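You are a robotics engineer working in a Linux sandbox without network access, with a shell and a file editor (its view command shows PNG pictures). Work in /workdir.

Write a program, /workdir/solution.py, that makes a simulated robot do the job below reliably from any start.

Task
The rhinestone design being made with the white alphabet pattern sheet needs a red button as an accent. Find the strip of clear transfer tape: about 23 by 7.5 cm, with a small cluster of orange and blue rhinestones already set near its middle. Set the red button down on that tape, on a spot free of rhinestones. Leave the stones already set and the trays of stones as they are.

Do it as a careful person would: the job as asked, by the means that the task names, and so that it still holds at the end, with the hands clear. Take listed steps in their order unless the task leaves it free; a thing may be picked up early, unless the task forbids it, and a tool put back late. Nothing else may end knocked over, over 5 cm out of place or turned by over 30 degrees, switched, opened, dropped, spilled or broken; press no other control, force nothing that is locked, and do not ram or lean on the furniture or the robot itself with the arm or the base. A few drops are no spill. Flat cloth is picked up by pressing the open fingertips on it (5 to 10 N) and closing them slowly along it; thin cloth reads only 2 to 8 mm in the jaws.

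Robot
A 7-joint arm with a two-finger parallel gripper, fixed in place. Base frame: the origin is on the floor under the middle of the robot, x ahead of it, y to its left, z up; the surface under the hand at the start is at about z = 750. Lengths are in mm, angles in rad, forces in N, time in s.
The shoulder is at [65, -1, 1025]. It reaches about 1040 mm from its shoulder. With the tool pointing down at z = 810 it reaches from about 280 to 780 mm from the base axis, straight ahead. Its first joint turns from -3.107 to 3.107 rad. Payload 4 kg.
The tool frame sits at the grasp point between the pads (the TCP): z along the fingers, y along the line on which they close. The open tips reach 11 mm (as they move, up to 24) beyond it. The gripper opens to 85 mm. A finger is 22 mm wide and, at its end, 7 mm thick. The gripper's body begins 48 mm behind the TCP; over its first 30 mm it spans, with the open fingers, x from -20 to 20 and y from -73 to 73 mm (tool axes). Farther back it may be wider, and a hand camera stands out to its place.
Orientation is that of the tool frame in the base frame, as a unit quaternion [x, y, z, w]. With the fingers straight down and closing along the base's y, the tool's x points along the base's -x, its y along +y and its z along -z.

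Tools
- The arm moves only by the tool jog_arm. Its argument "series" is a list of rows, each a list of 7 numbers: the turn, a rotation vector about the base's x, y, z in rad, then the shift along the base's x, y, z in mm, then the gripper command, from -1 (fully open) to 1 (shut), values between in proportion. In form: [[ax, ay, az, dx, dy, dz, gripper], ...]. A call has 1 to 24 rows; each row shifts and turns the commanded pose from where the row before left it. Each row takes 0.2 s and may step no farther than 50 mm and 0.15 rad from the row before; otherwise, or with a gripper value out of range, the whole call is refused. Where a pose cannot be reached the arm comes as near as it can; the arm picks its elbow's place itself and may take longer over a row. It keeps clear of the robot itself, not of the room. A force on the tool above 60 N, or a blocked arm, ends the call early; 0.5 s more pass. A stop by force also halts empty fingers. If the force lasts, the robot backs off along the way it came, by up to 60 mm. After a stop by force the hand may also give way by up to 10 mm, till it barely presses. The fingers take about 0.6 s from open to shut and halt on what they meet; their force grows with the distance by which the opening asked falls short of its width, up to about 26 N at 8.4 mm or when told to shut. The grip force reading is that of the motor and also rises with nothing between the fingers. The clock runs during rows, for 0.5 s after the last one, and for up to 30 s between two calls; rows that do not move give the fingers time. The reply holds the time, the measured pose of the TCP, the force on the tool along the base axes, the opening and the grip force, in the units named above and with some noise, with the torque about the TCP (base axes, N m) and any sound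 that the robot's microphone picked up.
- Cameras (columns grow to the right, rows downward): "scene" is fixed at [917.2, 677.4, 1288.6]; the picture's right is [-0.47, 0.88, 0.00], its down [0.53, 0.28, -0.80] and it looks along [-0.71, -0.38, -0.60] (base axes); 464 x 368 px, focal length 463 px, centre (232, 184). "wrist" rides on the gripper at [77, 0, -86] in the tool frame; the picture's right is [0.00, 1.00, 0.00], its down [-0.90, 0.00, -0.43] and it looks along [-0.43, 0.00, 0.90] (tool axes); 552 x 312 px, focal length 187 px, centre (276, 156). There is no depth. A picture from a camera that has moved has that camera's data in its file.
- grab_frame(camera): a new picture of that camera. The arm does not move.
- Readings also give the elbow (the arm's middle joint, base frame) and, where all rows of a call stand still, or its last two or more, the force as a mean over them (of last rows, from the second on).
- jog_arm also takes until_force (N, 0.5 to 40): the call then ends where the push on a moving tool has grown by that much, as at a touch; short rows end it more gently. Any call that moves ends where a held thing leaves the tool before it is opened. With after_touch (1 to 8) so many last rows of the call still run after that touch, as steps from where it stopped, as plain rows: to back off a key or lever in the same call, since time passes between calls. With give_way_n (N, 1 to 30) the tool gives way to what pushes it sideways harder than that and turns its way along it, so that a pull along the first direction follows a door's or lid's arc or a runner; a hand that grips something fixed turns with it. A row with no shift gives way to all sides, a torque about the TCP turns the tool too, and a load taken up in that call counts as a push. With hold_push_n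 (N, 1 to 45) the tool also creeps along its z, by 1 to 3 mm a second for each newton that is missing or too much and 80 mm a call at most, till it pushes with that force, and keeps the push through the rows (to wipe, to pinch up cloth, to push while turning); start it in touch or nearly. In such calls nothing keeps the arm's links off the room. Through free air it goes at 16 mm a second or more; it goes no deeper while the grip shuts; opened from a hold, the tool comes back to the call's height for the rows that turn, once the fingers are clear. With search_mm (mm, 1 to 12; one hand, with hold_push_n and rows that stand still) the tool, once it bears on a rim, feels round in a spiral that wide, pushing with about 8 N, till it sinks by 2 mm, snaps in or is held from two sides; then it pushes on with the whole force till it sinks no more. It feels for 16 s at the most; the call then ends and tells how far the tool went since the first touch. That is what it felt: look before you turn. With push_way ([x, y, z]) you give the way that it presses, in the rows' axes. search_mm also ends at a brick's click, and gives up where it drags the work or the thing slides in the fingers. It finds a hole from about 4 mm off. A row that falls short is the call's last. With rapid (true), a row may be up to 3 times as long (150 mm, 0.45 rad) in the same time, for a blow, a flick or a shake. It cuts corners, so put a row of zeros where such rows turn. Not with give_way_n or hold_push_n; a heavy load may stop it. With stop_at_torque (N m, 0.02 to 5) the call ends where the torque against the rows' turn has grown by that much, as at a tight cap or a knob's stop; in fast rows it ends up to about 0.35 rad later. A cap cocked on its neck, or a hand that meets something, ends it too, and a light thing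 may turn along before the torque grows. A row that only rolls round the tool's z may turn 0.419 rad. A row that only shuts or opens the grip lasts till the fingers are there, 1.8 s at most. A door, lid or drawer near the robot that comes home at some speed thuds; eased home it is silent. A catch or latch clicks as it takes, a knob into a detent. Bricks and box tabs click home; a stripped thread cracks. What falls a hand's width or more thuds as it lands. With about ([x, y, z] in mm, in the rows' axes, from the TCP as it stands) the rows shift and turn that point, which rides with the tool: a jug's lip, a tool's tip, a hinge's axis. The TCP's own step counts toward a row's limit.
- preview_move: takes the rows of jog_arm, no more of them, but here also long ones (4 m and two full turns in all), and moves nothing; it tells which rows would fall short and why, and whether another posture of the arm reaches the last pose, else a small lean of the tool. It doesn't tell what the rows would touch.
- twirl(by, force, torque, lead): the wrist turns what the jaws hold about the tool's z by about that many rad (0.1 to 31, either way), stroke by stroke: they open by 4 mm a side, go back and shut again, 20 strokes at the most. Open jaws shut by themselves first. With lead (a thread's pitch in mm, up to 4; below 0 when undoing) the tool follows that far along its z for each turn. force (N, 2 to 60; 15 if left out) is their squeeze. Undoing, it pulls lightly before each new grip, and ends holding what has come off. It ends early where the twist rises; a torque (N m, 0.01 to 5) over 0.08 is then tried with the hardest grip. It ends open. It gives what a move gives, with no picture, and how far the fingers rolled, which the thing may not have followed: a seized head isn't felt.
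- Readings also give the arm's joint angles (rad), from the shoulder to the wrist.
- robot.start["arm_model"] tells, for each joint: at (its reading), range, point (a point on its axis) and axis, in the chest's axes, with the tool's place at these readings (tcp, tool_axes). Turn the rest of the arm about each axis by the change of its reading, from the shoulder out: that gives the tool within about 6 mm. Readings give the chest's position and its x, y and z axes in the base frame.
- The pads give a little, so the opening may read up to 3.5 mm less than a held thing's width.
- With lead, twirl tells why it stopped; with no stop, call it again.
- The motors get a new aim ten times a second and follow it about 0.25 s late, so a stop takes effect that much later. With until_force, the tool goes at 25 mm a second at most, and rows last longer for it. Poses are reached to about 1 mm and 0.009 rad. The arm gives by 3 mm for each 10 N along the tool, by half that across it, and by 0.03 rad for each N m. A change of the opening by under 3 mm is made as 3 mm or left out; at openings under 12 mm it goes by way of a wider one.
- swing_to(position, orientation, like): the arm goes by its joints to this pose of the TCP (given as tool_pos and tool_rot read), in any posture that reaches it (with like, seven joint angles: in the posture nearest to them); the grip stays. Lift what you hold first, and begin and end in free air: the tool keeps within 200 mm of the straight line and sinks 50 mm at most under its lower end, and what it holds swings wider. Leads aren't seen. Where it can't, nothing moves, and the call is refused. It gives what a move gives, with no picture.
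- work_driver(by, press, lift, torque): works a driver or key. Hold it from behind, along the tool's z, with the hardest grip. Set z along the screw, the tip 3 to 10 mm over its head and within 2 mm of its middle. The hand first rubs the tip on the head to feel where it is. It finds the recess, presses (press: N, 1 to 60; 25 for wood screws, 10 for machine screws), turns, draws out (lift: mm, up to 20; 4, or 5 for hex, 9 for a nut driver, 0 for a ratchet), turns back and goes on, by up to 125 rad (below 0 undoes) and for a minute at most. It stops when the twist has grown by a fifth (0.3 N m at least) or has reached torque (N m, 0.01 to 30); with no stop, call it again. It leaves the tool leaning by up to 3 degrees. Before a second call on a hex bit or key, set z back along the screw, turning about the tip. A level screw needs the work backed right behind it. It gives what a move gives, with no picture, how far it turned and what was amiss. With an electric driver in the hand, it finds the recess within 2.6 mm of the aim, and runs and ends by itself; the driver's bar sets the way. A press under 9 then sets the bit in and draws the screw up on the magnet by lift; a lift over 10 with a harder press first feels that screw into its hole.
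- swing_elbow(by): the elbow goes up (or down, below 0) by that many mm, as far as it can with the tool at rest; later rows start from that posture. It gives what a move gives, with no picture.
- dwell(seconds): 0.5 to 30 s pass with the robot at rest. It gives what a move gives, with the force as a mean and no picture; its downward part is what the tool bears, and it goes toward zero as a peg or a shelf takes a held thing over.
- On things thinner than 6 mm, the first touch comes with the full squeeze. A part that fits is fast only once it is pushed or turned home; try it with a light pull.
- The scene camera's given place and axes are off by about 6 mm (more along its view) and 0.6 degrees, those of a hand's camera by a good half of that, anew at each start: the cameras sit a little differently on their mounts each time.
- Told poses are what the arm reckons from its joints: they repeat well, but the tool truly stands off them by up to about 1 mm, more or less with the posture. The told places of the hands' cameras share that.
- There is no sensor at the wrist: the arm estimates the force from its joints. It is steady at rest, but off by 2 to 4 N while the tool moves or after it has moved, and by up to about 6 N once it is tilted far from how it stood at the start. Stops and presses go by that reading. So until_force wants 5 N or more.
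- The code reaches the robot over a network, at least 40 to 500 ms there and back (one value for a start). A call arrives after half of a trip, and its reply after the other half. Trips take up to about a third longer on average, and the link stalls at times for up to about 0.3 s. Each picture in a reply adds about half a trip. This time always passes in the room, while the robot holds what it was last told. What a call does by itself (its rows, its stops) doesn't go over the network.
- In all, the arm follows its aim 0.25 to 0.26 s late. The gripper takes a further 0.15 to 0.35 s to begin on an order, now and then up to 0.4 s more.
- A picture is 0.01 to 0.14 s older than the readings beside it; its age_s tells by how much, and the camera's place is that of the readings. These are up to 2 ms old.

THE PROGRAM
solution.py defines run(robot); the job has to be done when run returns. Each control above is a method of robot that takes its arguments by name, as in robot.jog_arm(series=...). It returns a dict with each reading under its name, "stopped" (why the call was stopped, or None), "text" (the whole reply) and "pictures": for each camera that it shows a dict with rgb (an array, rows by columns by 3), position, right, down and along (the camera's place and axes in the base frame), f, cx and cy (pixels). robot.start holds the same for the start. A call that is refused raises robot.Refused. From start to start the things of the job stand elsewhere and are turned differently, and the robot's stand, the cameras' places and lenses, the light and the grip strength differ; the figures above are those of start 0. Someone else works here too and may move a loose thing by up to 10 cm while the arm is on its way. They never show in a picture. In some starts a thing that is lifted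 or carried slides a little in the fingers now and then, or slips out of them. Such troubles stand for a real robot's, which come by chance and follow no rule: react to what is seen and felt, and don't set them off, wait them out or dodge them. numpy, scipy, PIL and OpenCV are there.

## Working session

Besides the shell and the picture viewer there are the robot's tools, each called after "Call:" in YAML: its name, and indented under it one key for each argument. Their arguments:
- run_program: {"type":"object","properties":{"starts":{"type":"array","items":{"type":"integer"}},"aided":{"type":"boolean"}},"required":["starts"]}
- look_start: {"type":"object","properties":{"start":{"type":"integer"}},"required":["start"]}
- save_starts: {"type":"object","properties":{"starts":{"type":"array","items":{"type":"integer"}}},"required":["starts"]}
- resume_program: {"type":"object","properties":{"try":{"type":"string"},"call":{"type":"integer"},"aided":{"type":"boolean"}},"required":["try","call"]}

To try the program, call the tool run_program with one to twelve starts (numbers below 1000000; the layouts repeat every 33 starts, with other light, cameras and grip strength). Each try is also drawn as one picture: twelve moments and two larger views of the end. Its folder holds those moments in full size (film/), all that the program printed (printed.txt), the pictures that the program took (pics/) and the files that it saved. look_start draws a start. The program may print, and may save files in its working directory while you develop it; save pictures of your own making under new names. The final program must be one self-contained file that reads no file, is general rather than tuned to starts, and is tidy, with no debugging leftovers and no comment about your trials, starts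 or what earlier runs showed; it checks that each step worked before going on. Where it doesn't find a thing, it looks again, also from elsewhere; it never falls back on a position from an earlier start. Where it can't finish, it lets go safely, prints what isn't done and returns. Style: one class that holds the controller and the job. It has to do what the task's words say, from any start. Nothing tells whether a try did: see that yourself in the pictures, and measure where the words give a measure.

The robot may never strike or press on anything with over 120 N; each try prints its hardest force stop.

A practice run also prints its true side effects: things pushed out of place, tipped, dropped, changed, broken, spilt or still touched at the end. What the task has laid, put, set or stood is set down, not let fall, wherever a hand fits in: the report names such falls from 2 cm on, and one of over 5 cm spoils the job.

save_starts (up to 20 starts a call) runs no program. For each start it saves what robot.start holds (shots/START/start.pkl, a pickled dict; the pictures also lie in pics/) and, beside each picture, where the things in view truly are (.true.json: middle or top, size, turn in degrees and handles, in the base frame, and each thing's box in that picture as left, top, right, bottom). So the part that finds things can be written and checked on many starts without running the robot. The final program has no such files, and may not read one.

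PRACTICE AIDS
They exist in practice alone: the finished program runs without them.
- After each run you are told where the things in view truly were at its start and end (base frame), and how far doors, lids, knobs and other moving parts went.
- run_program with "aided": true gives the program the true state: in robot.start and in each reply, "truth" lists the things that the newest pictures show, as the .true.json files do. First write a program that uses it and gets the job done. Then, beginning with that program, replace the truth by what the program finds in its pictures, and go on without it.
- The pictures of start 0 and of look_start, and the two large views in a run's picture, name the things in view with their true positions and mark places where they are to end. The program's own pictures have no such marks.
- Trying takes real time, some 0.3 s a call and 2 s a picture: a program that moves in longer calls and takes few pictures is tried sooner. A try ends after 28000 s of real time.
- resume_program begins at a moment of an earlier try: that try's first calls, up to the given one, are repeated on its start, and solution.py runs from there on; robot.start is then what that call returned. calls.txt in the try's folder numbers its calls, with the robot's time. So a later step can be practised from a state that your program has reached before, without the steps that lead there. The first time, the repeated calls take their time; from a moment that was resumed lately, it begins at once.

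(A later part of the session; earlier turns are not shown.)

Call:
run_program:
  starts: [0,1,4,5,7,8,11,17,23,25,30,32]
  aided: true

```text
start 0: the program ran to its end; ended at 19 s after 23 calls; force stops 0; side effects: none; picture: runs/004_start0/film.png
truly, at the start (base frame, mm): button middle [604.0, 414.0, 752.0], turned -63.0 degrees; transfer tape middle [341.0, 488.0, 750.0], its own corners [[455.0, 518.0, 750.0], [229.0, 525.0, 750.0], [227.0, 457.0, 750.0], [453.0, 450.0, 750.0]], 100% lying open; tray of green stones middle [198.0, 505.0, 755.0], turned 67.0 degrees; tray of purple stones middle [188.0, 586.0, 755.0], turned 131.0 degrees; pattern sheet middle [350.0, 500.0, 750.0], its own corners [[503.0, 598.0, 750.0], [207.0, 612.0, 750.0], [197.0, 402.0, 750.0], [494.0, 388.0, 750.0]], 100% lying open; tray of orange stones middle [276.0, 642.0, 755.0], turned -46.0 degrees; tray of blue stones middle [353.0, 591.0, 756.0], turned 89.0 degrees; yellow sorting tray middle [105.0, 731.0, 755.0], turned -160.0 degrees; squeegee middle [-25.0, 715.0, 756.0], turned -102.0 degrees; wax picker middle [443.0, 399.0, 753.0], turned 131.0 degrees
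truly, at the end (base frame, mm): button middle [604.0, 414.0, 752.0], turned -63.0 degrees; transfer tape middle [341.0, 488.0, 750.0], its own corners [[455.0, 518.0, 750.0], [229.0, 525.0, 750.0], [227.0, 457.0, 750.0], [453.0, 450.0, 750.0]], 100% lying open; roll of transfer tape middle [685.0, 385.0, 784.0], turned 180.0 degrees; pink sorting tray middle [696.0, 497.0, 755.0], turned -85.0 degrees; pot lid middle [763.0, 368.0, 772.0], turned 180.0 degrees; wax picker middle [443.0, 399.0, 753.0], turned 131.0 degrees; red stone pot middle [763.0, 368.0, 761.0], turned 180.0 degrees; button middle [560.0, 652.0, 752.0], turned 180.0 degrees; pattern sheet middle [350.0, 500.0, 750.0], its own corners [[503.0, 598.0, 750.0], [207.0, 612.0, 750.0], [197.0, 402.0, 750.0], [494.0, 388.0, 750.0]], 100% lying open; tray of blue stones middle [353.0, 591.0, 756.0], turned 89.0 degrees; tray of orange stones middle [276.0, 642.0, 755.0], turned -46.0 degrees; tray of green stones middle [198.0, 505.0, 755.0], turned 67.0 degrees; tray of purple stones middle [188.0, 586.0, 755.0], turned 131.0 degrees
truly, parts that move: tweezer leg turns from 0 (shut) to 4 (open) degrees: -0 at the start, -0 to -0 on the way, -0 at the end
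turn aim [ 111.1  446.1 1007. ] 1.2 [111.0, 445.9, 1006.8] [0.058, 0.998, 0.0, 0.0] F [-1.2, 1.2, 2.6] w 85.2 0.1 [1.442, 0.368, -0.019, 1.531, 0.007, 1.243, 1.564] None []
look aim [321.  453.3 950. ] 4.8 [321.4, 452.8, 949.7] [0.866, 0.501, 0.002, 0.001] F [-0.5, 1.3, 1.8] w 85.2 0.1 [1.318, 0.602, 0.464, 1.386, -0.271, 1.215, 0.22] None []
look aim [339.8 448.  890. ] 6.5 [339.3, 448.8, 889.9] [0.718, 0.696, -0.003, -0.001] F [-1.0, 1.2, 1.5] w 85.2 0.0 [1.189, 0.668, 0.304, 1.443, -0.216, 1.068, 0.7] None []
look aim [339.5 438.  835. ] 7.5 [339.2, 438.1, 835.3] [0.718, 0.696, 0.002, 0.001] F [-0.9, -0.5, 0.4] w 85.2 0.3 [1.185, 0.723, 0.304, 1.55, -0.251, 0.906, 0.744] None []
look aim [384.4 436.6 835. ] 8.6 [384.9, 436.9, 835.3] [0.718, 0.696, 0.001, 0.0] F [-2.6, 2.2, 1.5] w 85.2 0.2 [1.096, 0.768, 0.291, 1.449, -0.246, 0.96, 0.801] None []
look aim [294.5 439.4 835. ] 9.9 [293.9, 438.7, 835.8] [0.718, 0.696, 0.001, 0.0] F [0.5, 2.1, 1.3] w 85.2 0.1 [1.276, 0.682, 0.312, 1.635, -0.257, 0.864, 0.679] None []
look aim [349.3 432.7 800. ] 11.0 [349.9, 433.8, 798.9] [0.717, 0.697, -0.006, -0.001] F [-1.8, 2.4, 2.0] w 85.2 0.1 [1.141, 0.789, 0.278, 1.553, -0.265, 0.848, 0.778] None []
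up aim [339.5 438.  860. ] 12.1 [339.0, 436.7, 860.0] [0.719, 0.695, 0.003, -0.001] F [-0.2, 0.4, -0.2] w 85.2 0.1 [1.194, 0.681, 0.319, 1.536, -0.243, 0.956, 0.735] None []
over aim [556.3 377.7 870. ] 14.1 [556.5, 378.0, 869.7] [0.947, 0.322, -0.004, 0.001] F [-0.1, 1.3, 0.3] w 85.2 0.1 [0.86, 0.932, 0.506, 1.025, -0.419, 1.285, 0.244] None []
grip 36 15.8 [556.2, 378.4, 870.4] [0.947, 0.322, -0.001, 0.001] F [-0.8, 1.7, 1.1] w 35.5 0.0 [0.864, 0.929, 0.508, 1.033, -0.417, 1.276, 0.244] None []
near aim [604. 414. 808.] 16.9 [604.1, 413.6, 807.4] [0.948, 0.318, -0.002, 0.002] F [-1.3, 1.0, 0.4] w 35.5 0.1 [0.791, 1.155, 0.478, 0.717, -0.445, 1.344, 0.173] None []
near aim [604. 414. 783.] 17.8 [604.5, 414.6, 785.0] [0.948, 0.318, 0.002, 0.0] F [-0.2, 1.2, 2.5] w 35.5 0.2 [0.803, 1.178, 0.501, 0.749, -0.478, 1.292, 0.192] None []
near aim [604. 414. 843.] 19.1 [603.8, 413.3, 841.4] [0.948, 0.318, 0.001, 0.0] F [-1.4, 0.8, 2.6] w 35.5 0.1 [0.794, 1.117, 0.501, 0.695, -0.452, 1.4, 0.171] None []

start 1: the program ran to its end; ended at 19 s after 23 calls; force stops 0; side effects: none; picture: runs/004_start1/film.png
truly, at the start (base frame, mm): button middle [445.0, 452.0, 752.0], turned -156.0 degrees; transfer tape middle [191.0, 538.0, 750.0], its own corners [[305.0, 568.0, 750.0], [79.0, 575.0, 750.0], [77.0, 507.0, 750.0], [303.0, 500.0, 750.0]], 100% lying open; pattern sheet middle [200.0, 550.0, 750.0], its own corners [[353.0, 648.0, 750.0], [57.0, 662.0, 750.0], [47.0, 452.0, 750.0], [344.0, 438.0, 750.0]], 100% lying open; tray of green stones middle [48.0, 555.0, 755.0], turned 67.0 degrees; wax picker middle [293.0, 449.0, 753.0], turned 131.0 degrees; tray of blue stones middle [203.0, 642.0, 756.0], turned 89.0 degrees; tray of purple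 stones middle [38.0, 636.0, 755.0], turned 131.0 degrees; tray of orange stones middle [126.0, 692.0, 755.0], turned -46.0 degrees; button middle [464.0, 600.0, 752.0], turned 180.0 degrees
truly, at the end (base frame, mm): button middle [445.0, 452.0, 752.0], turned -156.0 degrees; transfer tape middle [191.0, 538.0, 750.0], its own corners [[305.0, 568.0, 750.0], [79.0, 575.0, 750.0], [77.0, 507.0, 750.0], [303.0, 500.0, 750.0]], 100% lying open; roll of transfer tape middle [535.0, 435.0, 784.0], turned 180.0 degrees; pink sorting tray middle [546.0, 547.0, 755.0], turned -85.0 degrees; wax picker middle [293.0, 449.0, 753.0], turned 131.0 degrees; button middle [464.0, 600.0, 752.0], turned 180.0 degrees; pot lid middle [613.0, 485.0, 772.0], turned 180.0 degrees; pot lid middle [613.0, 418.0, 772.0], turned 180.0 degrees; blue stone pot middle [613.0, 485.0, 761.0], turned 180.0 degrees; red stone pot middle [613.0, 418.0, 761.0], turned 180.0 degrees; pot lid middle [677.0, 420.0, 772.0], turned 180.0 degrees; crystal stone pot middle [677.0, 420.0, 761.0], turned 180.0 degrees; pattern sheet middle [200.0, 550.0, 750.0], its own corners [[353.0, 648.0, 750.0], [57.0, 662.0, 750.0], [47.0, 452.0, 750.0], [344.0, 438.0, 750.0]], 100% lying open; tray of blue stones middle [203.0, 642.0, 756.0], turned 89.0 degrees; tray of orange stones middle [126.0, 692.0, 755.0], turned -46.0 degrees; tray of green stones middle [48.0, 555.0, 755.0], turned 67.0 degrees
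truly, parts that move: tweezer leg turns from 0 (shut) to 4 (open) degrees: -0 at the start, -0 to -0 on the way, -0 at the end
turn aim [ 143.9  436.  1011.6] 1.0 [144.0, 436.2, 1011.6] [0.095, 0.995, -0.001, 0.0] F [-1.7, 0.3, 0.2] w 85.2 0.1 [1.401, 0.354, 0.035, 1.536, -0.012, 1.253, 1.585] None []
look aim [181.5 499.1 950. ] 3.9 [181.1, 498.8, 950.7] [0.786, 0.618, 0.0, 0.003] F [-1.7, -1.3, 0.6] w 85.2 0.1 [1.571, 0.576, 0.4, 1.415, -0.225, 1.199, 0.185] None []
look aim [189.8 498.  890. ] 5.0 [190.1, 497.7, 890.4] [0.718, 0.696, -0.001, -0.001] F [-1.2, -0.1, 0.5] w 85.2 0.1 [1.501, 0.637, 0.312, 1.504, -0.216, 1.035, 0.405] None []
look aim [189.5 488.  835. ] 6.1 [188.8, 488.5, 833.9] [0.718, 0.696, -0.001, -0.001] F [-0.3, -0.9, 1.1] w 85.2 0.1 [1.499, 0.7, 0.307, 1.604, -0.257, 0.88, 0.443] None []
look aim [234.4 486.6 835. ] 7.2 [234.6, 486.4, 835.0] [0.718, 0.696, 0.002, 0.0] F [-0.9, 0.3, 0.7] w 85.2 0.0 [1.405, 0.716, 0.297, 1.564, -0.246, 0.895, 0.517] None []
look aim [144.5 489.4 835. ] 8.5 [144.7, 489.2, 835.4] [0.718, 0.696, 0.002, 0.001] F [-0.9, -1.1, 1.1] w 85.2 0.1 [1.595, 0.681, 0.311, 1.639, -0.251, 0.86, 0.354] None []
look aim [199.3 482.7 800. ] 9.6 [199.3, 482.7, 799.3] [0.718, 0.696, 0.0, 0.001] F [-1.8, -1.9, 0.3] w 85.2 0.0 [1.457, 0.75, 0.274, 1.639, -0.262, 0.791, 0.471] None []
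up aim [189.5 488.  860. ] 10.7 [189.0, 488.2, 861.3] [0.718, 0.696, 0.0, 0.0] F [-0.4, -1.9, 0.6] w 85.2 0.1 [1.503, 0.658, 0.311, 1.578, -0.234, 0.942, 0.426] None []
over aim [406.1 406.3 870. ] 13.2 [406.1, 407.4, 869.9] [0.907, 0.422, 0.001, -0.003] F [-2.4, -0.9, 0.2] w 85.2 0.0 [1.133, 0.721, 0.471, 1.461, -0.361, 1.044, 0.29] None []
grip 36 15.6 [406.6, 406.6, 869.4] [0.907, 0.422, 0.001, -0.003] F [-2.0, 0.3, 0.4] w 36.9 0.1 [1.131, 0.721, 0.471, 1.461, -0.361, 1.044, 0.291] None []
near aim [445. 452. 808.] 16.7 [445.0, 451.5, 807.5] [0.909, 0.418, -0.003, 0.002] F [-0.1, -0.9, -0.8] w 36.9 0.0 [1.087, 0.93, 0.456, 1.248, -0.414, 1.063, 0.271] None []
near aim [445. 452. 783.] 17.6 [445.1, 451.7, 784.1] [0.908, 0.418, 0.002, 0.001] F [-1.6, -1.6, -0.1] w 36.9 0.0 [1.084, 0.955, 0.44, 1.278, -0.424, 0.995, 0.281] None []
near aim [445. 452. 843.] 18.6 [444.5, 453.3, 842.5] [0.907, 0.421, 0.001, -0.003] F [-0.2, -1.4, -0.6] w 36.9 0.1 [1.082, 0.878, 0.447, 1.227, -0.386, 1.117, 0.262] None []

start 4: the program ran to its end; ended at 23 s after 23 calls; force stops 0; side effects: none; picture: runs/004_start4/film.png
truly, at the start (base frame, mm): button middle [424.0, 603.0, 752.0], turned 112.0 degrees; transfer tape middle [241.0, 488.0, 750.0], its own corners [[355.0, 518.0, 750.0], [129.0, 525.0, 750.0], [127.0, 457.0, 750.0], [353.0, 450.0, 750.0]], 100% lying open; pattern sheet middle [250.0, 500.0, 750.0], its own corners [[403.0, 598.0, 750.0], [107.0, 612.0, 750.0], [97.0, 402.0, 750.0], [394.0, 388.0, 750.0]], 100% lying open; tray of green stones middle [98.0, 505.0, 755.0], turned 67.0 degrees; wax picker middle [343.0, 399.0, 753.0], turned 131.0 degrees; tray of blue stones middle [253.0, 591.0, 756.0], turned 89.0 degrees; tray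 of purple stones middle [88.0, 586.0, 755.0], turned 131.0 degrees; tray of orange stones middle [176.0, 642.0, 755.0], turned -46.0 degrees; button middle [460.0, 622.0, 752.0], turned 180.0 degrees; roll of transfer tape middle [585.0, 385.0, 784.0], turned 180.0 degrees; yellow sorting tray middle [5.0, 731.0, 755.0], turned -160.0 degrees
truly, at the end (base frame, mm): button middle [424.0, 603.0, 752.0], turned 112.0 degrees; transfer tape middle [241.0, 488.0, 750.0], its own corners [[355.0, 518.0, 750.0], [129.0, 525.0, 750.0], [127.0, 457.0, 750.0], [353.0, 450.0, 750.0]], 100% lying open; button middle [460.0, 622.0, 752.0], turned 180.0 degrees; tweezer leg middle [503.0, 697.0, 754.0], turned to -0.0 degrees (shut 0.0, open 4.0); tweezers middle [508.0, 705.0, 754.0], turned 180.0 degrees; stone brush middle [570.0, 672.0, 755.0], turned -88.0 degrees; tray of blue stones middle [253.0, 591.0, 756.0], turned 89.0 degrees; pink sorting tray middle [596.0, 497.0, 755.0], turned -85.0 degrees; pattern sheet middle [250.0, 500.0, 750.0], its own corners [[403.0, 598.0, 750.0], [107.0, 612.0, 750.0], [97.0, 402.0, 750.0], [394.0, 388.0, 750.0]], 100% lying open; wax picker middle [343.0, 399.0, 753.0], turned 131.0 degrees; tray of orange stones middle [176.0, 642.0, 755.0], turned -46.0 degrees; roll of transfer tape middle [585.0, 385.0, 784.0], turned 180.0 degrees; pot lid middle [663.0, 435.0, 772.0], turned 180.0 degrees; blue stone pot middle [663.0, 435.0, 761.0], turned 180.0 degrees; pot lid middle [663.0, 368.0, 772.0], turned 180.0 degrees; tray of purple stones middle [88.0, 586.0, 755.0], turned 131.0 degrees
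truly, parts that move: tweezer leg turns from 0 (shut) to 4 (open) degrees: -0 at the start, -0 to -0 on the way, -0 at the end
turn aim [204.4 411.8 995.8] 1.2 [204.2, 411.8, 995.6] [0.169, 0.986, -0.001, 0.0] F [1.3, 0.0, -1.0] w 85.2 0.1 [1.265, 0.349, 0.049, 1.597, -0.017, 1.197, 1.588] None []
look aim [227.1 450.5 950. ] 4.5 [227.7, 450.3, 949.7] [0.821, 0.572, 0.001, 0.003] F [-0.1, -0.2, -1.1] w 85.2 0.1 [1.482, 0.504, 0.41, 1.543, -0.206, 1.14, 0.187] None []
look aim [239.8 448.  890. ] 6.6 [239.1, 447.3, 889.9] [0.716, 0.698, 0.001, -0.001] F [0.9, 0.5, -0.8] w 85.2 0.0 [1.377, 0.571, 0.293, 1.63, -0.19, 0.969, 0.525] None []
look aim [239.5 438.  835. ] 8.2 [239.3, 438.3, 835.3] [0.719, 0.695, -0.002, 0.001] F [-1.0, -0.1, -0.5] w 85.2 0.0 [1.351, 0.639, 0.262, 1.716, -0.213, 0.817, 0.546] None []
look aim [284.4 436.6 835. ] 9.7 [285.1, 437.2, 835.4] [0.719, 0.695, 0.001, -0.003] F [-0.3, 0.4, -2.8] w 85.2 0.0 [1.265, 0.668, 0.276, 1.658, -0.232, 0.843, 0.646] None []
look aim [194.5 439.4 835. ] 11.5 [194.1, 438.5, 835.3] [0.718, 0.697, 0.0, 0.001] F [-1.0, -0.1, -0.6] w 85.2 0.1 [1.45, 0.613, 0.265, 1.772, -0.213, 0.787, 0.463] None []
look aim [249.3 432.7 800. ] 13.1 [249.3, 433.2, 800.2] [0.717, 0.697, -0.002, 0.0] F [-1.3, 0.2, -0.4] w 85.2 0.0 [1.319, 0.7, 0.251, 1.745, -0.246, 0.731, 0.604] None []
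up aim [239.5 438.  860. ] 14.6 [240.0, 437.7, 859.8] [0.717, 0.697, 0.002, -0.001] F [-1.4, 1.1, -1.4] w 85.2 0.1 [1.358, 0.595, 0.274, 1.7, -0.201, 0.869, 0.543] None []
over aim [393.  551.6 870. ] 16.4 [392.6, 551.4, 869.0] [0.872, 0.489, -0.004, 0.003] F [-0.6, 0.8, -1.1] w 85.2 0.1 [1.175, 0.972, 0.394, 0.904, -0.332, 1.325, 0.164] None []
grip 36 18.5 [392.8, 551.8, 869.7] [0.872, 0.49, -0.001, 0.002] F [0.0, 0.9, -0.2] w 35.5 0.0 [1.176, 0.969, 0.394, 0.911, -0.33, 1.318, 0.166] None []
near aim [424. 603. 808.] 19.9 [423.7, 603.5, 808.0] [0.872, 0.49, -0.001, 0.0] F [0.0, 0.7, -1.8] w 35.5 0.0 [1.11, 1.223, 0.374, 0.531, -0.353, 1.424, 0.103] None []
near aim [424. 603. 783.] 21.4 [423.6, 602.6, 782.7] [0.87, 0.494, 0.001, 0.0] F [-1.6, 1.0, -2.4] w 35.5 0.1 [1.114, 1.237, 0.365, 0.578, -0.353, 1.358, 0.12] None []
near aim [424. 603. 843.] 22.9 [425.2, 603.4, 843.1] [0.872, 0.49, 0.001, -0.001] F [-0.5, 1.0, -2.8] w 35.5 0.0 [1.1, 1.196, 0.363, 0.476, -0.337, 1.496, 0.091] None []

start 5: the program ran to its end; ended at 23 s after 23 calls; force stops 0; side effects: none; picture: runs/004_start5/film.png
truly, at the start (base frame, mm): button middle [323.0, 524.0, 752.0], turned -31.0 degrees; transfer tape middle [141.0, 538.0, 750.0], its own corners [[255.0, 568.0, 750.0], [29.0, 575.0, 750.0], [27.0, 507.0, 750.0], [253.0, 500.0, 750.0]], 100% lying open; tray of green stones middle [-2.0, 556.0, 755.0], turned 67.0 degrees; tray of purple stones middle [-12.0, 636.0, 755.0], turned 131.0 degrees; pattern sheet middle [150.0, 550.0, 750.0], its own corners [[303.0, 648.0, 750.0], [7.0, 662.0, 750.0], [-3.0, 452.0, 750.0], [294.0, 438.0, 750.0]], 100% lying open; squeegee middle [-225.0, 765.0, 756.0], turned -102.0 degrees; tray of orange stones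 middle [76.0, 692.0, 755.0], turned -46.0 degrees; yellow sorting tray middle [-95.0, 781.0, 755.0], turned -160.0 degrees; tray of blue stones middle [153.0, 642.0, 756.0], turned 89.0 degrees
truly, at the end (base frame, mm): button middle [323.0, 524.0, 752.0], turned -31.0 degrees; transfer tape middle [141.0, 538.0, 750.0], its own corners [[255.0, 568.0, 750.0], [29.0, 575.0, 750.0], [27.0, 507.0, 750.0], [253.0, 500.0, 750.0]], 100% lying open; wax picker middle [243.0, 449.0, 753.0], turned 131.0 degrees; button middle [407.0, 600.0, 752.0], turned 180.0 degrees; roll of transfer tape middle [485.0, 435.0, 784.0], turned 180.0 degrees; pink sorting tray middle [496.0, 547.0, 755.0], turned -85.0 degrees; pattern sheet middle [150.0, 550.0, 750.0], its own corners [[303.0, 648.0, 750.0], [7.0, 662.0, 750.0], [-3.0, 452.0, 750.0], [294.0, 438.0, 750.0]], 100% lying open; tray of blue stones middle [153.0, 642.0, 756.0], turned 89.0 degrees; pot lid middle [563.0, 485.0, 772.0], turned 180.0 degrees; tweezers middle [408.0, 755.0, 754.0], turned 180.0 degrees; blue stone pot middle [563.0, 485.0, 761.0], turned 180.0 degrees; tray of green stones middle [-2.0, 556.0, 755.0], turned 67.0 degrees; tray of purple stones middle [-12.0, 636.0, 755.0], turned 131.0 degrees
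turn aim [-157.3  432.   950.6] 1.4 [-157.7, 432.0, 950.1] [-0.233, 0.973, 0.002, -0.001] F [-0.4, 1.3, 1.0] w 85.3 0.1 [1.625, 0.59, -0.674, 1.504, 0.384, 1.178, 1.25] None []
look aim [135.  498.4 950. ] 5.2 [136.0, 499.3, 950.5] [0.759, 0.651, -0.005, -0.003] F [-1.8, 0.7, 1.0] w 85.3 0.0 [1.351, 0.548, -0.099, 1.435, 0.045, 1.166, -0.035] None []
look aim [139.8 498.  890. ] 6.6 [138.6, 497.9, 890.4] [0.717, 0.697, 0.003, -0.001] F [-1.0, 0.4, 1.7] w 85.3 0.0 [1.333, 0.611, -0.126, 1.539, 0.089, 0.991, 0.056] None []
look aim [139.5 488.  835. ] 7.8 [139.9, 488.8, 834.4] [0.718, 0.696, 0.001, 0.0] F [-1.0, 0.3, 1.6] w 85.3 0.0 [1.332, 0.677, -0.12, 1.63, 0.105, 0.84, 0.045] None []
look aim [184.4 486.6 835. ] 9.0 [183.8, 486.0, 835.1] [0.718, 0.696, 0.0, 0.0] F [-1.0, 1.1, 0.5] w 85.3 0.0 [1.239, 0.689, -0.129, 1.604, 0.108, 0.855, 0.133] None []
look aim [ 94.5 489.4 835. ] 10.4 [95.3, 489.2, 835.7] [0.718, 0.696, 0.002, 0.001] F [-0.9, 0.4, 0.2] w 85.3 0.1 [1.435, 0.665, -0.101, 1.648, 0.091, 0.831, -0.035] None []
look aim [149.3 482.7 800. ] 11.7 [148.4, 482.8, 799.2] [0.719, 0.695, -0.003, 0.002] F [-1.0, 0.6, 0.8] w 85.3 0.1 [1.319, 0.731, -0.105, 1.665, 0.101, 0.756, 0.063] None []
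up aim [139.5 488.  860. ] 12.9 [139.7, 487.6, 861.5] [0.717, 0.697, 0.002, 0.001] F [0.5, 1.2, -1.4] w 85.3 0.0 [1.332, 0.634, -0.12, 1.609, 0.094, 0.904, 0.054] None []
over aim [296.1 470.4 870. ] 15.1 [295.5, 471.1, 869.0] [0.852, 0.524, -0.001, -0.002] F [-0.6, 1.2, 1.1] w 85.3 0.2 [1.091, 0.681, -0.019, 1.475, 0.01, 0.986, -0.009] None []
grip 36 17.8 [296.3, 470.7, 869.3] [0.852, 0.524, -0.001, -0.002] F [-1.4, 1.5, 0.2] w 36.5 0.1 [1.089, 0.681, -0.019, 1.475, 0.01, 0.986, -0.007] None []
near aim [323. 524. 808.] 19.8 [323.1, 524.1, 808.3] [0.852, 0.524, -0.001, -0.002] F [0.0, 1.0, 0.6] w 36.5 0.2 [1.105, 0.881, 0.007, 1.278, -0.01, 0.983, 0.009] None []
near aim [323. 524. 783.] 21.0 [322.5, 524.4, 783.1] [0.849, 0.528, 0.001, 0.002] F [0.5, 1.4, 0.2] w 36.5 0.0 [1.112, 0.918, 0.009, 1.293, -0.003, 0.93, 0.007] None []
near aim [323. 524. 843.] 22.9 [323.3, 523.9, 842.0] [0.852, 0.524, -0.001, -0.002] F [0.6, 2.3, -0.4] w 36.5 0.1 [1.103, 0.838, 0.002, 1.246, -0.005, 1.058, 0.005] None []

start 7: the program ran to its end; ended at 26 s after 23 calls; force stops 0; side effects: none; picture: runs/004_start7/film.png
truly, at the start (base frame, mm): button middle [445.0, 464.0, 752.0], turned 99.0 degrees; transfer tape middle [241.0, 438.0, 750.0], its own corners [[355.0, 468.0, 750.0], [129.0, 475.0, 750.0], [127.0, 407.0, 750.0], [353.0, 400.0, 750.0]], 100% lying open; roll of transfer tape middle [585.0, 335.0, 784.0], turned 180.0 degrees; pot lid middle [663.0, 318.0, 772.0], turned 180.0 degrees; wax picker middle [343.0, 349.0, 753.0], turned 131.0 degrees; pot lid middle [727.0, 320.0, 772.0], turned 180.0 degrees; pot lid middle [663.0, 385.0, 772.0], turned 180.0 degrees
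truly, at the end (base frame, mm): button middle [473.0, 376.0, 752.0], turned 92.0 degrees; transfer tape middle [241.0, 438.0, 750.0], its own corners [[355.0, 468.0, 750.0], [129.0, 475.0, 750.0], [127.0, 407.0, 750.0], [353.0, 400.0, 750.0]], 100% lying open; button middle [460.0, 595.0, 752.0], turned 180.0 degrees; pink sorting tray middle [596.0, 447.0, 755.0], turned -85.0 degrees; wax picker middle [343.0, 349.0, 753.0], turned 131.0 degrees; roll of transfer tape middle [585.0, 335.0, 784.0], turned 180.0 degrees; stone brush middle [570.0, 622.0, 755.0], turned -88.0 degrees; tweezer leg middle [503.0, 647.0, 754.0], turned to -0.0 degrees (shut 0.0, open 4.0); tweezers middle [508.0, 655.0, 754.0], turned 180.0 degrees; pattern sheet middle [250.0, 450.0, 750.0], its own corners [[403.0, 548.0, 750.0], [107.0, 562.0, 750.0], [97.0, 352.0, 750.0], [394.0, 338.0, 750.0]], 100% lying open; tray of blue stones middle [253.0, 541.0, 756.0], turned 89.0 degrees; pot lid middle [663.0, 385.0, 772.0], turned 180.0 degrees; blue stone pot middle [663.0, 385.0, 761.0], turned 180.0 degrees; pot lid middle [663.0, 318.0, 772.0], turned 180.0 degrees; red stone pot middle [663.0, 318.0, 761.0], turned 180.0 degrees; tray of orange stones middle [176.0, 592.0, 755.0], turned -46.0 degrees
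truly, parts that move: tweezer leg turns from 0 (shut) to 4 (open) degrees: -0 at the start, -0 to -0 on the way, -0 at the end
turn aim [ 476.1   98.5 1039.4] 2.8 [476.2, 98.9, 1039.6] [0.621, 0.784, -0.001, 0.002] F [-0.6, -1.0, -0.1] w 85.3 0.0 [-0.314, 0.405, -0.806, 1.504, 0.298, 1.36, 1.288] None []
look aim [225.7 401.  950. ] 6.5 [225.4, 400.8, 950.8] [0.831, 0.556, 0.001, -0.002] F [-1.3, -0.4, -0.7] w 85.3 0.1 [0.696, 0.483, -0.703, 1.677, 0.342, 1.103, -0.318] None []
look aim [239.8 398.  890. ] 8.3 [239.7, 398.2, 889.6] [0.717, 0.697, -0.002, 0.001] F [-1.3, -0.2, -0.1] w 85.3 0.1 [0.656, 0.602, -0.738, 1.756, 0.476, 0.974, -0.04] None []
look aim [239.5 388.  835. ] 9.7 [239.6, 388.0, 834.9] [0.718, 0.697, 0.003, -0.001] F [-1.3, -0.7, 0.1] w 85.3 0.1 [0.689, 0.663, -0.665, 1.861, 0.557, 0.806, -0.108] None []
look aim [284.4 386.6 835. ] 11.9 [283.3, 387.0, 835.3] [0.719, 0.695, 0.001, 0.001] F [-0.9, -1.8, -0.3] w 85.3 0.0 [0.618, 0.696, -0.661, 1.791, 0.555, 0.85, -0.009] None []
look aim [194.5 389.4 835. ] 14.2 [195.2, 389.3, 835.0] [0.719, 0.695, -0.001, 0.001] F [-0.3, -0.5, -1.3] w 85.3 0.1 [0.775, 0.644, -0.677, 1.906, 0.559, 0.789, -0.222] None []
look aim [249.3 382.7 800. ] 16.4 [249.7, 383.0, 800.1] [0.716, 0.698, -0.001, 0.0] F [-1.3, -1.7, 0.7] w 85.3 0.0 [0.693, 0.73, -0.625, 1.883, 0.62, 0.733, -0.127] None []
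up aim [239.5 388.  860. ] 17.8 [238.3, 388.0, 860.3] [0.719, 0.695, 0.002, -0.001] F [-1.1, -0.9, -0.9] w 85.3 0.1 [0.665, 0.623, -0.703, 1.834, 0.518, 0.871, -0.082] None []
over aim [406.7 417.8 870. ] 19.6 [407.5, 417.9, 869.2] [0.904, 0.427, -0.003, -0.001] F [-0.4, -1.9, -0.4] w 85.3 0.1 [0.588, 0.784, -0.52, 1.388, 0.403, 1.08, -0.293] None []
grip 36 21.6 [407.4, 418.1, 869.5] [0.904, 0.427, -0.002, -0.001] F [-0.6, -1.9, -0.8] w 36.5 0.0 [0.588, 0.782, -0.52, 1.389, 0.403, 1.08, -0.291] None []
near aim [445. 464. 808.] 23.7 [444.9, 463.8, 807.8] [0.906, 0.424, 0.0, 0.002] F [-1.1, -0.6, -0.8] w 36.5 0.2 [0.661, 0.974, -0.466, 1.185, 0.44, 1.08, -0.281] None []
near aim [445. 464. 783.] 24.8 [445.4, 464.3, 784.8] [0.906, 0.423, 0.003, 0.0] F [-0.5, -1.7, 0.7] w 36.5 0.1 [0.663, 1.002, -0.454, 1.206, 0.45, 1.026, -0.288] None []
near aim [445. 464. 843.] 26.2 [444.5, 462.9, 841.4] [0.904, 0.427, -0.002, -0.003] F [-1.6, -1.0, -0.5] w 36.5 0.1 [0.651, 0.93, -0.48, 1.161, 0.41, 1.143, -0.248] None []

start 8: the program ran to its end; ended at 19 s after 23 calls; force stops 0; side effects: none; picture: runs/004_start8/film.png
truly, at the start (base frame, mm): button middle [505.0, 607.0, 752.0], turned 0.0 degrees; transfer tape middle [241.0, 588.0, 750.0], its own corners [[355.0, 618.0, 750.0], [129.0, 625.0, 750.0], [127.0, 557.0, 750.0], [353.0, 550.0, 750.0]], 100% lying open; roll of transfer tape middle [585.0, 485.0, 784.0], turned 180.0 degrees; wax picker middle [343.0, 499.0, 753.0], turned 131.0 degrees; pot lid middle [727.0, 470.0, 772.0], turned 180.0 degrees; pot lid middle [663.0, 535.0, 772.0], turned 180.0 degrees; pot lid middle [724.0, 537.0, 772.0], turned 180.0 degrees; pink sorting tray middle [596.0, 597.0, 755.0], turned -85.0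 degrees; pot lid middle [794.0, 466.0, 772.0], turned 180.0 degrees; pot lid middle [793.0, 538.0, 772.0], turned 180.0 degrees; pot lid middle [861.0, 466.0, 772.0], turned 180.0 degrees; pattern sheet middle [250.0, 600.0, 750.0], its own corners [[403.0, 698.0, 750.0], [107.0, 712.0, 750.0], [97.0, 502.0, 750.0], [394.0, 488.0, 750.0]], 100% lying open; button middle [460.0, 702.0, 752.0], turned 180.0 degrees
truly, at the end (base frame, mm): button middle [505.0, 607.0, 752.0], turned 0.0 degrees; transfer tape middle [241.0, 588.0, 750.0], its own corners [[355.0, 618.0, 750.0], [129.0, 625.0, 750.0], [127.0, 557.0, 750.0], [353.0, 550.0, 750.0]], 100% lying open; pink sorting tray middle [596.0, 597.0, 755.0], turned -85.0 degrees; button middle [460.0, 702.0, 752.0], turned 180.0 degrees; roll of transfer tape middle [585.0, 485.0, 784.0], turned 180.0 degrees; pot lid middle [663.0, 535.0, 772.0], turned 180.0 degrees; stone brush middle [570.0, 772.0, 755.0], turned -88.0 degrees; blue stone pot middle [663.0, 535.0, 761.0], turned 180.0 degrees; wax picker middle [343.0, 499.0, 753.0], turned 131.0 degrees; tweezer leg middle [503.0, 797.0, 754.0], turned to -0.0 degrees (shut 0.0, open 4.0); tweezers middle [508.0, 805.0, 754.0], turned 180.0 degrees; pot lid middle [663.0, 468.0, 772.0], turned 180.0 degrees; red stone pot middle [663.0, 468.0, 761.0], turned 180.0 degrees; pot lid middle [724.0, 537.0, 772.0], turned 180.0 degrees; green stone pot middle [724.0, 537.0, 761.0], turned 180.0 degrees; pot lid middle [727.0, 470.0, 772.0], turned 180.0 degrees
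truly, parts that move: tweezer leg turns from 0 (shut) to 4 (open) degrees: -0 at the start, -0 to -0 on the way, -0 at the end
turn aim [505.1 314.5 968.8] 2.0 [504.9, 315.0, 969.2] [0.462, 0.887, 0.0, -0.001] F [-0.5, -0.7, -1.4] w 85.2 0.2 [0.614, 0.62, 0.003, 1.239, -0.003, 1.286, 1.573] None []
look aim [229.2 549.8 950. ] 4.6 [228.9, 549.6, 950.0] [0.803, 0.596, 0.001, 0.002] F [0.1, -0.5, -0.6] w 85.2 0.0 [1.37, 0.705, 0.197, 1.148, -0.129, 1.299, 0.091] None []
look aim [239.8 548.  890. ] 5.9 [239.9, 548.2, 890.1] [0.719, 0.695, -0.001, 0.0] F [-0.4, -0.8, -1.0] w 85.2 0.1 [1.311, 0.763, 0.117, 1.232, -0.091, 1.154, 0.347] None []
look aim [239.5 538.  835. ] 7.1 [239.4, 537.9, 834.5] [0.719, 0.695, -0.003, 0.0] F [-0.2, -1.7, -0.1] w 85.2 0.0 [1.302, 0.808, 0.103, 1.34, -0.091, 1.002, 0.356] None []
look aim [284.4 536.6 835. ] 8.3 [284.0, 536.6, 835.1] [0.716, 0.698, 0.001, -0.002] F [-0.4, -0.2, -0.5] w 85.2 0.0 [1.232, 0.834, 0.119, 1.283, -0.106, 1.028, 0.447] None []
look aim [194.5 539.4 835. ] 9.6 [194.9, 539.3, 835.5] [0.716, 0.698, 0.002, 0.0] F [-0.1, -1.1, -0.8] w 85.2 0.1 [1.388, 0.78, 0.113, 1.398, -0.094, 0.965, 0.29] None []
look aim [249.3 532.7 800. ] 10.8 [249.3, 532.4, 799.1] [0.719, 0.695, -0.003, 0.001] F [0.5, -0.1, -0.7] w 85.2 0.0 [1.279, 0.855, 0.098, 1.374, -0.093, 0.923, 0.377] None []
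up aim [239.5 538.  860. ] 12.0 [239.3, 538.3, 860.4] [0.719, 0.695, 0.002, -0.001] F [-0.7, -1.1, -0.6] w 85.2 0.1 [1.318, 0.771, 0.129, 1.325, -0.103, 1.049, 0.363] None []
over aim [469.5 558.6 870. ] 13.8 [469.5, 558.8, 869.0] [0.891, 0.454, -0.003, 0.002] F [-0.2, -1.0, -1.6] w 85.2 0.1 [0.99, 1.134, 0.232, 0.517, -0.209, 1.51, 0.066] None []
grip 36 15.8 [470.0, 558.4, 869.9] [0.891, 0.454, -0.001, 0.002] F [0.6, -1.6, -0.9] w 35.6 0.1 [0.99, 1.129, 0.232, 0.524, -0.206, 1.503, 0.068] None []
near aim [503.5 604.9 807.9] 17.1 [503.5, 605.2, 807.3] [0.891, 0.449, 0.05, -0.026] F [0.2, -1.4, -1.5] w 35.6 0.1 [0.974, 1.272, 0.223, 0.408, -0.222, 1.358, 0.049] None []
near aim [503.5 604.9 782.9] 18.1 [504.0, 605.5, 785.2] [0.891, 0.45, 0.052, -0.027] F [-0.3, 0.2, 0.9] w 35.6 0.1 [0.977, 1.288, 0.22, 0.445, -0.222, 1.302, 0.056] None []
near aim [503.5 604.9 842.9] 19.4 [502.7, 603.9, 840.1] [0.889, 0.454, 0.049, -0.023] F [0.3, -0.7, -1.6] w 35.6 0.0 [0.969, 1.258, 0.22, 0.33, -0.209, 1.45, 0.047] None []

start 11: the program ran to its end; ended at 17 s after 23 calls; force stops 0; side effects: none; picture: runs/004_start11/film.png
truly, at the start (base frame, mm): button middle [520.0, 600.0, 752.0], turned 180.0 degrees; transfer tape middle [291.0, 638.0, 750.0], its own corners [[405.0, 668.0, 750.0], [179.0, 675.0, 750.0], [177.0, 607.0, 750.0], [403.0, 600.0, 750.0]], 100% lying open; tray of green stones middle [148.0, 656.0, 755.0], turned 67.0 degrees; wax picker middle [393.0, 549.0, 753.0], turned 131.0 degrees; pattern sheet middle [300.0, 650.0, 750.0], its own corners [[453.0, 748.0, 750.0], [156.0, 762.0, 750.0], [147.0, 552.0, 750.0], [444.0, 538.0, 750.0]], 100% lying open; tray of purple stones middle [138.0, 736.0, 755.0], turned 131.0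 degrees; tray of blue stones middle [303.0, 742.0, 756.0], turned 89.0 degrees; tray of orange stones middle [226.0, 792.0, 755.0], turned -46.0 degrees
truly, at the end (base frame, mm): button middle [580.0, 629.0, 752.0], turned 177.0 degrees; transfer tape middle [291.0, 638.0, 750.0], its own corners [[405.0, 668.0, 750.0], [179.0, 675.0, 750.0], [177.0, 607.0, 750.0], [403.0, 600.0, 750.0]], 100% lying open; button middle [510.0, 700.0, 752.0], turned 180.0 degrees; roll of transfer tape middle [635.0, 535.0, 784.0], turned -180.0 degrees; wax picker middle [393.0, 549.0, 753.0], turned 131.0 degrees; pink sorting tray middle [646.0, 647.0, 755.0], turned -85.0 degrees; pot lid middle [713.0, 585.0, 772.0], turned -180.0 degrees; blue stone pot middle [713.0, 585.0, 761.0], turned -180.0 degrees; pot lid middle [713.0, 518.0, 772.0], turned -180.0 degrees; red stone pot middle [713.0, 518.0, 761.0], turned -180.0 degrees; pattern sheet middle [300.0, 650.0, 750.0], its own corners [[453.0, 748.0, 750.0], [156.0, 762.0, 750.0], [147.0, 552.0, 750.0], [444.0, 538.0, 750.0]], 100% lying open; stone brush middle [620.0, 822.0, 755.0], turned -88.0 degrees; pot lid middle [774.0, 587.0, 772.0], turned -180.0 degrees; green stone pot middle [774.0, 587.0, 761.0], turned -180.0 degrees; tray of blue stones middle [303.0, 742.0, 756.0], turned 89.0 degrees; pot lid middle [777.0, 520.0, 772.0], turned -180.0 degrees
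turn aim [172.3 407.2 956.1] 0.9 [172.5, 407.3, 956.1] [0.136, 0.991, 0.001, 0.0] F [0.5, 0.3, -0.5] w 85.3 0.0 [1.312, 0.358, 0.019, 1.721, -0.009, 1.061, 1.581] None []
look aim [277.4 600.4 950. ] 3.9 [276.1, 600.3, 949.8] [0.819, 0.574, -0.001, 0.001] F [0.4, -0.4, -1.3] w 85.3 0.1 [1.354, 0.895, 0.377, 0.794, -0.291, 1.494, 0.136] None []
look aim [289.8 598.  890. ] 5.2 [290.6, 598.0, 890.1] [0.717, 0.697, -0.002, -0.002] F [2.2, -1.5, -0.7] w 85.3 0.0 [1.326, 0.935, 0.335, 0.901, -0.279, 1.344, 0.485] None []
look aim [289.5 588.  835. ] 6.2 [289.2, 588.2, 835.6] [0.717, 0.697, 0.003, -0.001] F [0.9, -0.4, 0.1] w 85.3 0.0 [1.332, 0.956, 0.316, 1.042, -0.279, 1.176, 0.504] None []
look aim [334.4 586.6 835. ] 7.3 [334.5, 586.6, 834.3] [0.718, 0.696, -0.003, 0.0] F [0.5, 0.2, -1.1] w 85.3 0.2 [1.248, 1.005, 0.305, 0.932, -0.274, 1.243, 0.55] None []
look aim [244.5 589.4 835. ] 8.6 [244.7, 588.7, 834.5] [0.717, 0.697, 0.0, 0.001] F [0.4, -0.9, 0.0] w 85.3 0.1 [1.415, 0.929, 0.33, 1.112, -0.288, 1.145, 0.45] None []
look aim [299.3 582.7 800. ] 9.7 [299.4, 583.6, 801.3] [0.72, 0.694, 0.001, -0.001] F [1.4, 0.4, -0.5] w 85.3 0.0 [1.314, 0.997, 0.309, 1.073, -0.29, 1.108, 0.524] None []
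up aim [289.5 588.  860. ] 10.7 [288.6, 587.5, 860.2] [0.718, 0.697, 0.001, 0.001] F [0.8, -0.5, -0.6] w 85.3 0.0 [1.33, 0.93, 0.311, 1.012, -0.26, 1.234, 0.49] None []
over aim [483.5 552.4 870. ] 12.2 [483.6, 552.6, 869.2] [0.898, 0.441, -0.004, 0.001] F [0.8, 0.3, -0.7] w 85.3 0.0 [1.005, 1.157, 0.436, 0.485, -0.4, 1.546, 0.108] None []
grip 36 14.0 [484.0, 552.3, 869.4] [0.898, 0.441, -0.002, 0.001] F [1.1, -0.6, -0.4] w 35.6 0.0 [1.005, 1.155, 0.438, 0.49, -0.398, 1.541, 0.108] None []
near aim [518.3 597.8 807.8] 15.2 [518.6, 598.0, 807.8] [0.894, 0.444, 0.055, -0.026] F [0.3, 0.4, -0.6] w 35.6 0.0 [0.986, 1.283, 0.421, 0.398, -0.415, 1.372, 0.096] None []
near aim [518.3 597.8 782.8] 16.2 [517.5, 598.1, 783.2] [0.896, 0.44, 0.056, -0.026] F [0.1, -0.2, -0.8] w 35.6 0.2 [0.997, 1.293, 0.415, 0.456, -0.414, 1.304, 0.099] None []
near aim [518.3 597.8 842.8] 17.2 [519.1, 597.5, 843.2] [0.895, 0.442, 0.058, -0.031] F [0.9, 0.1, -0.8] w 35.6 0.1 [0.974, 1.25, 0.408, 0.358, -0.401, 1.433, 0.084] None []

start 17: the program ran to its end; ended at 22 s after 23 calls; force stops 0; side effects: none; picture: runs/004_start17/film.png
truly, at the start (base frame, mm): button middle [515.0, 294.0, 752.0], turned -138.0 degrees; transfer tape middle [241.0, 438.0, 750.0], its own corners [[355.0, 468.0, 750.0], [129.0, 475.0, 750.0], [127.0, 407.0, 750.0], [353.0, 400.0, 750.0]], 100% lying open; wax picker middle [343.0, 349.0, 753.0], turned 131.0 degrees; pattern sheet middle [250.0, 450.0, 750.0], its own corners [[403.0, 548.0, 750.0], [107.0, 562.0, 750.0], [97.0, 352.0, 750.0], [394.0, 338.0, 750.0]], 100% lying open; tray of blue stones middle [253.0, 541.0, 756.0], turned 89.0 degrees; tray of green stones middle [98.0, 455.0, 755.0], turned 67.0 degrees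; tray of purple stones middle [88.0, 536.0, 755.0], turned 131.0 degrees; tray of orange stones middle [176.0, 592.0, 755.0], turned -46.0 degrees; roll of transfer tape middle [585.0, 335.0, 784.0], turned 180.0 degrees; pink sorting tray middle [596.0, 447.0, 755.0], turned -85.0 degrees
truly, at the end (base frame, mm): button middle [515.0, 294.0, 752.0], turned -138.0 degrees; transfer tape middle [241.0, 438.0, 750.0], its own corners [[355.0, 468.0, 750.0], [129.0, 475.0, 750.0], [127.0, 407.0, 750.0], [353.0, 400.0, 750.0]], 100% lying open; roll of transfer tape middle [585.0, 335.0, 784.0], turned 180.0 degrees; pot lid middle [663.0, 318.0, 772.0], turned 180.0 degrees; wax picker middle [343.0, 349.0, 753.0], turned 131.0 degrees; pattern sheet middle [250.0, 450.0, 750.0], its own corners [[403.0, 548.0, 750.0], [107.0, 562.0, 750.0], [97.0, 352.0, 750.0], [394.0, 338.0, 750.0]], 100% lying open; tray of blue stones middle [253.0, 541.0, 756.0], turned 89.0 degrees
truly, parts that move: tweezer leg turns from 0 (shut) to 4 (open) degrees: -0 at the start, -0 to -0 on the way, -0 at the end
turn aim [ 273.6  370.6 1028.9] 1.4 [273.0, 371.0, 1029.0] [0.26, 0.966, 0.0, 0.002] F [-1.4, -0.5, -0.5] w 85.1 0.0 [1.101, 0.3, 0.07, 1.555, -0.017, 1.285, 1.587] None []
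look aim [225.7 401.  950. ] 4.3 [225.9, 400.0, 949.7] [0.83, 0.558, 0.0, 0.0] F [-1.4, 0.1, -0.6] w 85.1 0.0 [1.396, 0.393, 0.309, 1.705, -0.133, 1.065, 0.138] None []
look aim [239.8 398.  890. ] 6.2 [239.9, 398.0, 889.9] [0.718, 0.696, 0.0, 0.001] F [-2.1, 1.0, -0.6] w 85.1 0.0 [1.304, 0.48, 0.227, 1.784, -0.133, 0.894, 0.522] None []
look aim [239.5 388.  835. ] 7.7 [239.9, 388.4, 835.2] [0.719, 0.695, 0.001, -0.004] F [-0.3, 0.5, -1.9] w 85.1 0.0 [1.264, 0.555, 0.192, 1.881, -0.162, 0.716, 0.559] None []
look aim [284.4 386.6 835. ] 9.1 [284.2, 385.4, 835.1] [0.718, 0.696, -0.002, 0.002] F [-2.8, -0.4, 0.4] w 85.1 0.0 [1.189, 0.59, 0.213, 1.81, -0.168, 0.763, 0.651] None []
look aim [194.5 389.4 835. ] 10.9 [194.1, 389.7, 835.0] [0.718, 0.696, 0.004, 0.0] F [-2.0, -1.0, -0.8] w 85.1 0.2 [1.384, 0.529, 0.202, 1.937, -0.154, 0.684, 0.45] None []
look aim [249.3 382.7 800. ] 12.3 [249.1, 382.9, 799.5] [0.718, 0.697, -0.003, 0.001] F [-2.3, 0.5, -0.4] w 85.1 0.0 [1.236, 0.628, 0.183, 1.904, -0.182, 0.63, 0.6] None []
up aim [239.5 388.  860. ] 13.9 [239.9, 388.3, 860.9] [0.718, 0.697, 0.003, 0.0] F [-0.9, 0.0, -0.4] w 85.1 0.0 [1.278, 0.508, 0.202, 1.855, -0.138, 0.787, 0.536] None []
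over aim [464.6 261.4 870. ] 16.0 [464.9, 260.6, 868.5] [0.96, 0.279, -0.002, -0.001] F [-1.4, -1.0, -0.6] w 85.1 0.1 [0.88, 0.627, 0.489, 1.658, -0.351, 0.949, 0.304] None []
grip 36 18.1 [464.4, 261.6, 869.6] [0.96, 0.281, 0.0, 0.0] F [-1.4, -0.3, -1.3] w 36.1 0.1 [0.885, 0.623, 0.49, 1.662, -0.347, 0.946, 0.3] None []
near aim [515. 294. 808.] 19.5 [515.7, 294.3, 808.0] [0.959, 0.285, 0.0, -0.002] F [-1.8, -0.9, -1.5] w 36.1 0.0 [0.815, 0.822, 0.431, 1.484, -0.4, 0.923, 0.316] None []
near aim [515. 294. 783.] 20.8 [514.5, 293.7, 783.7] [0.96, 0.281, -0.002, 0.001] F [-2.0, 0.1, -0.3] w 36.3 0.1 [0.81, 0.86, 0.417, 1.497, -0.412, 0.876, 0.316] None []
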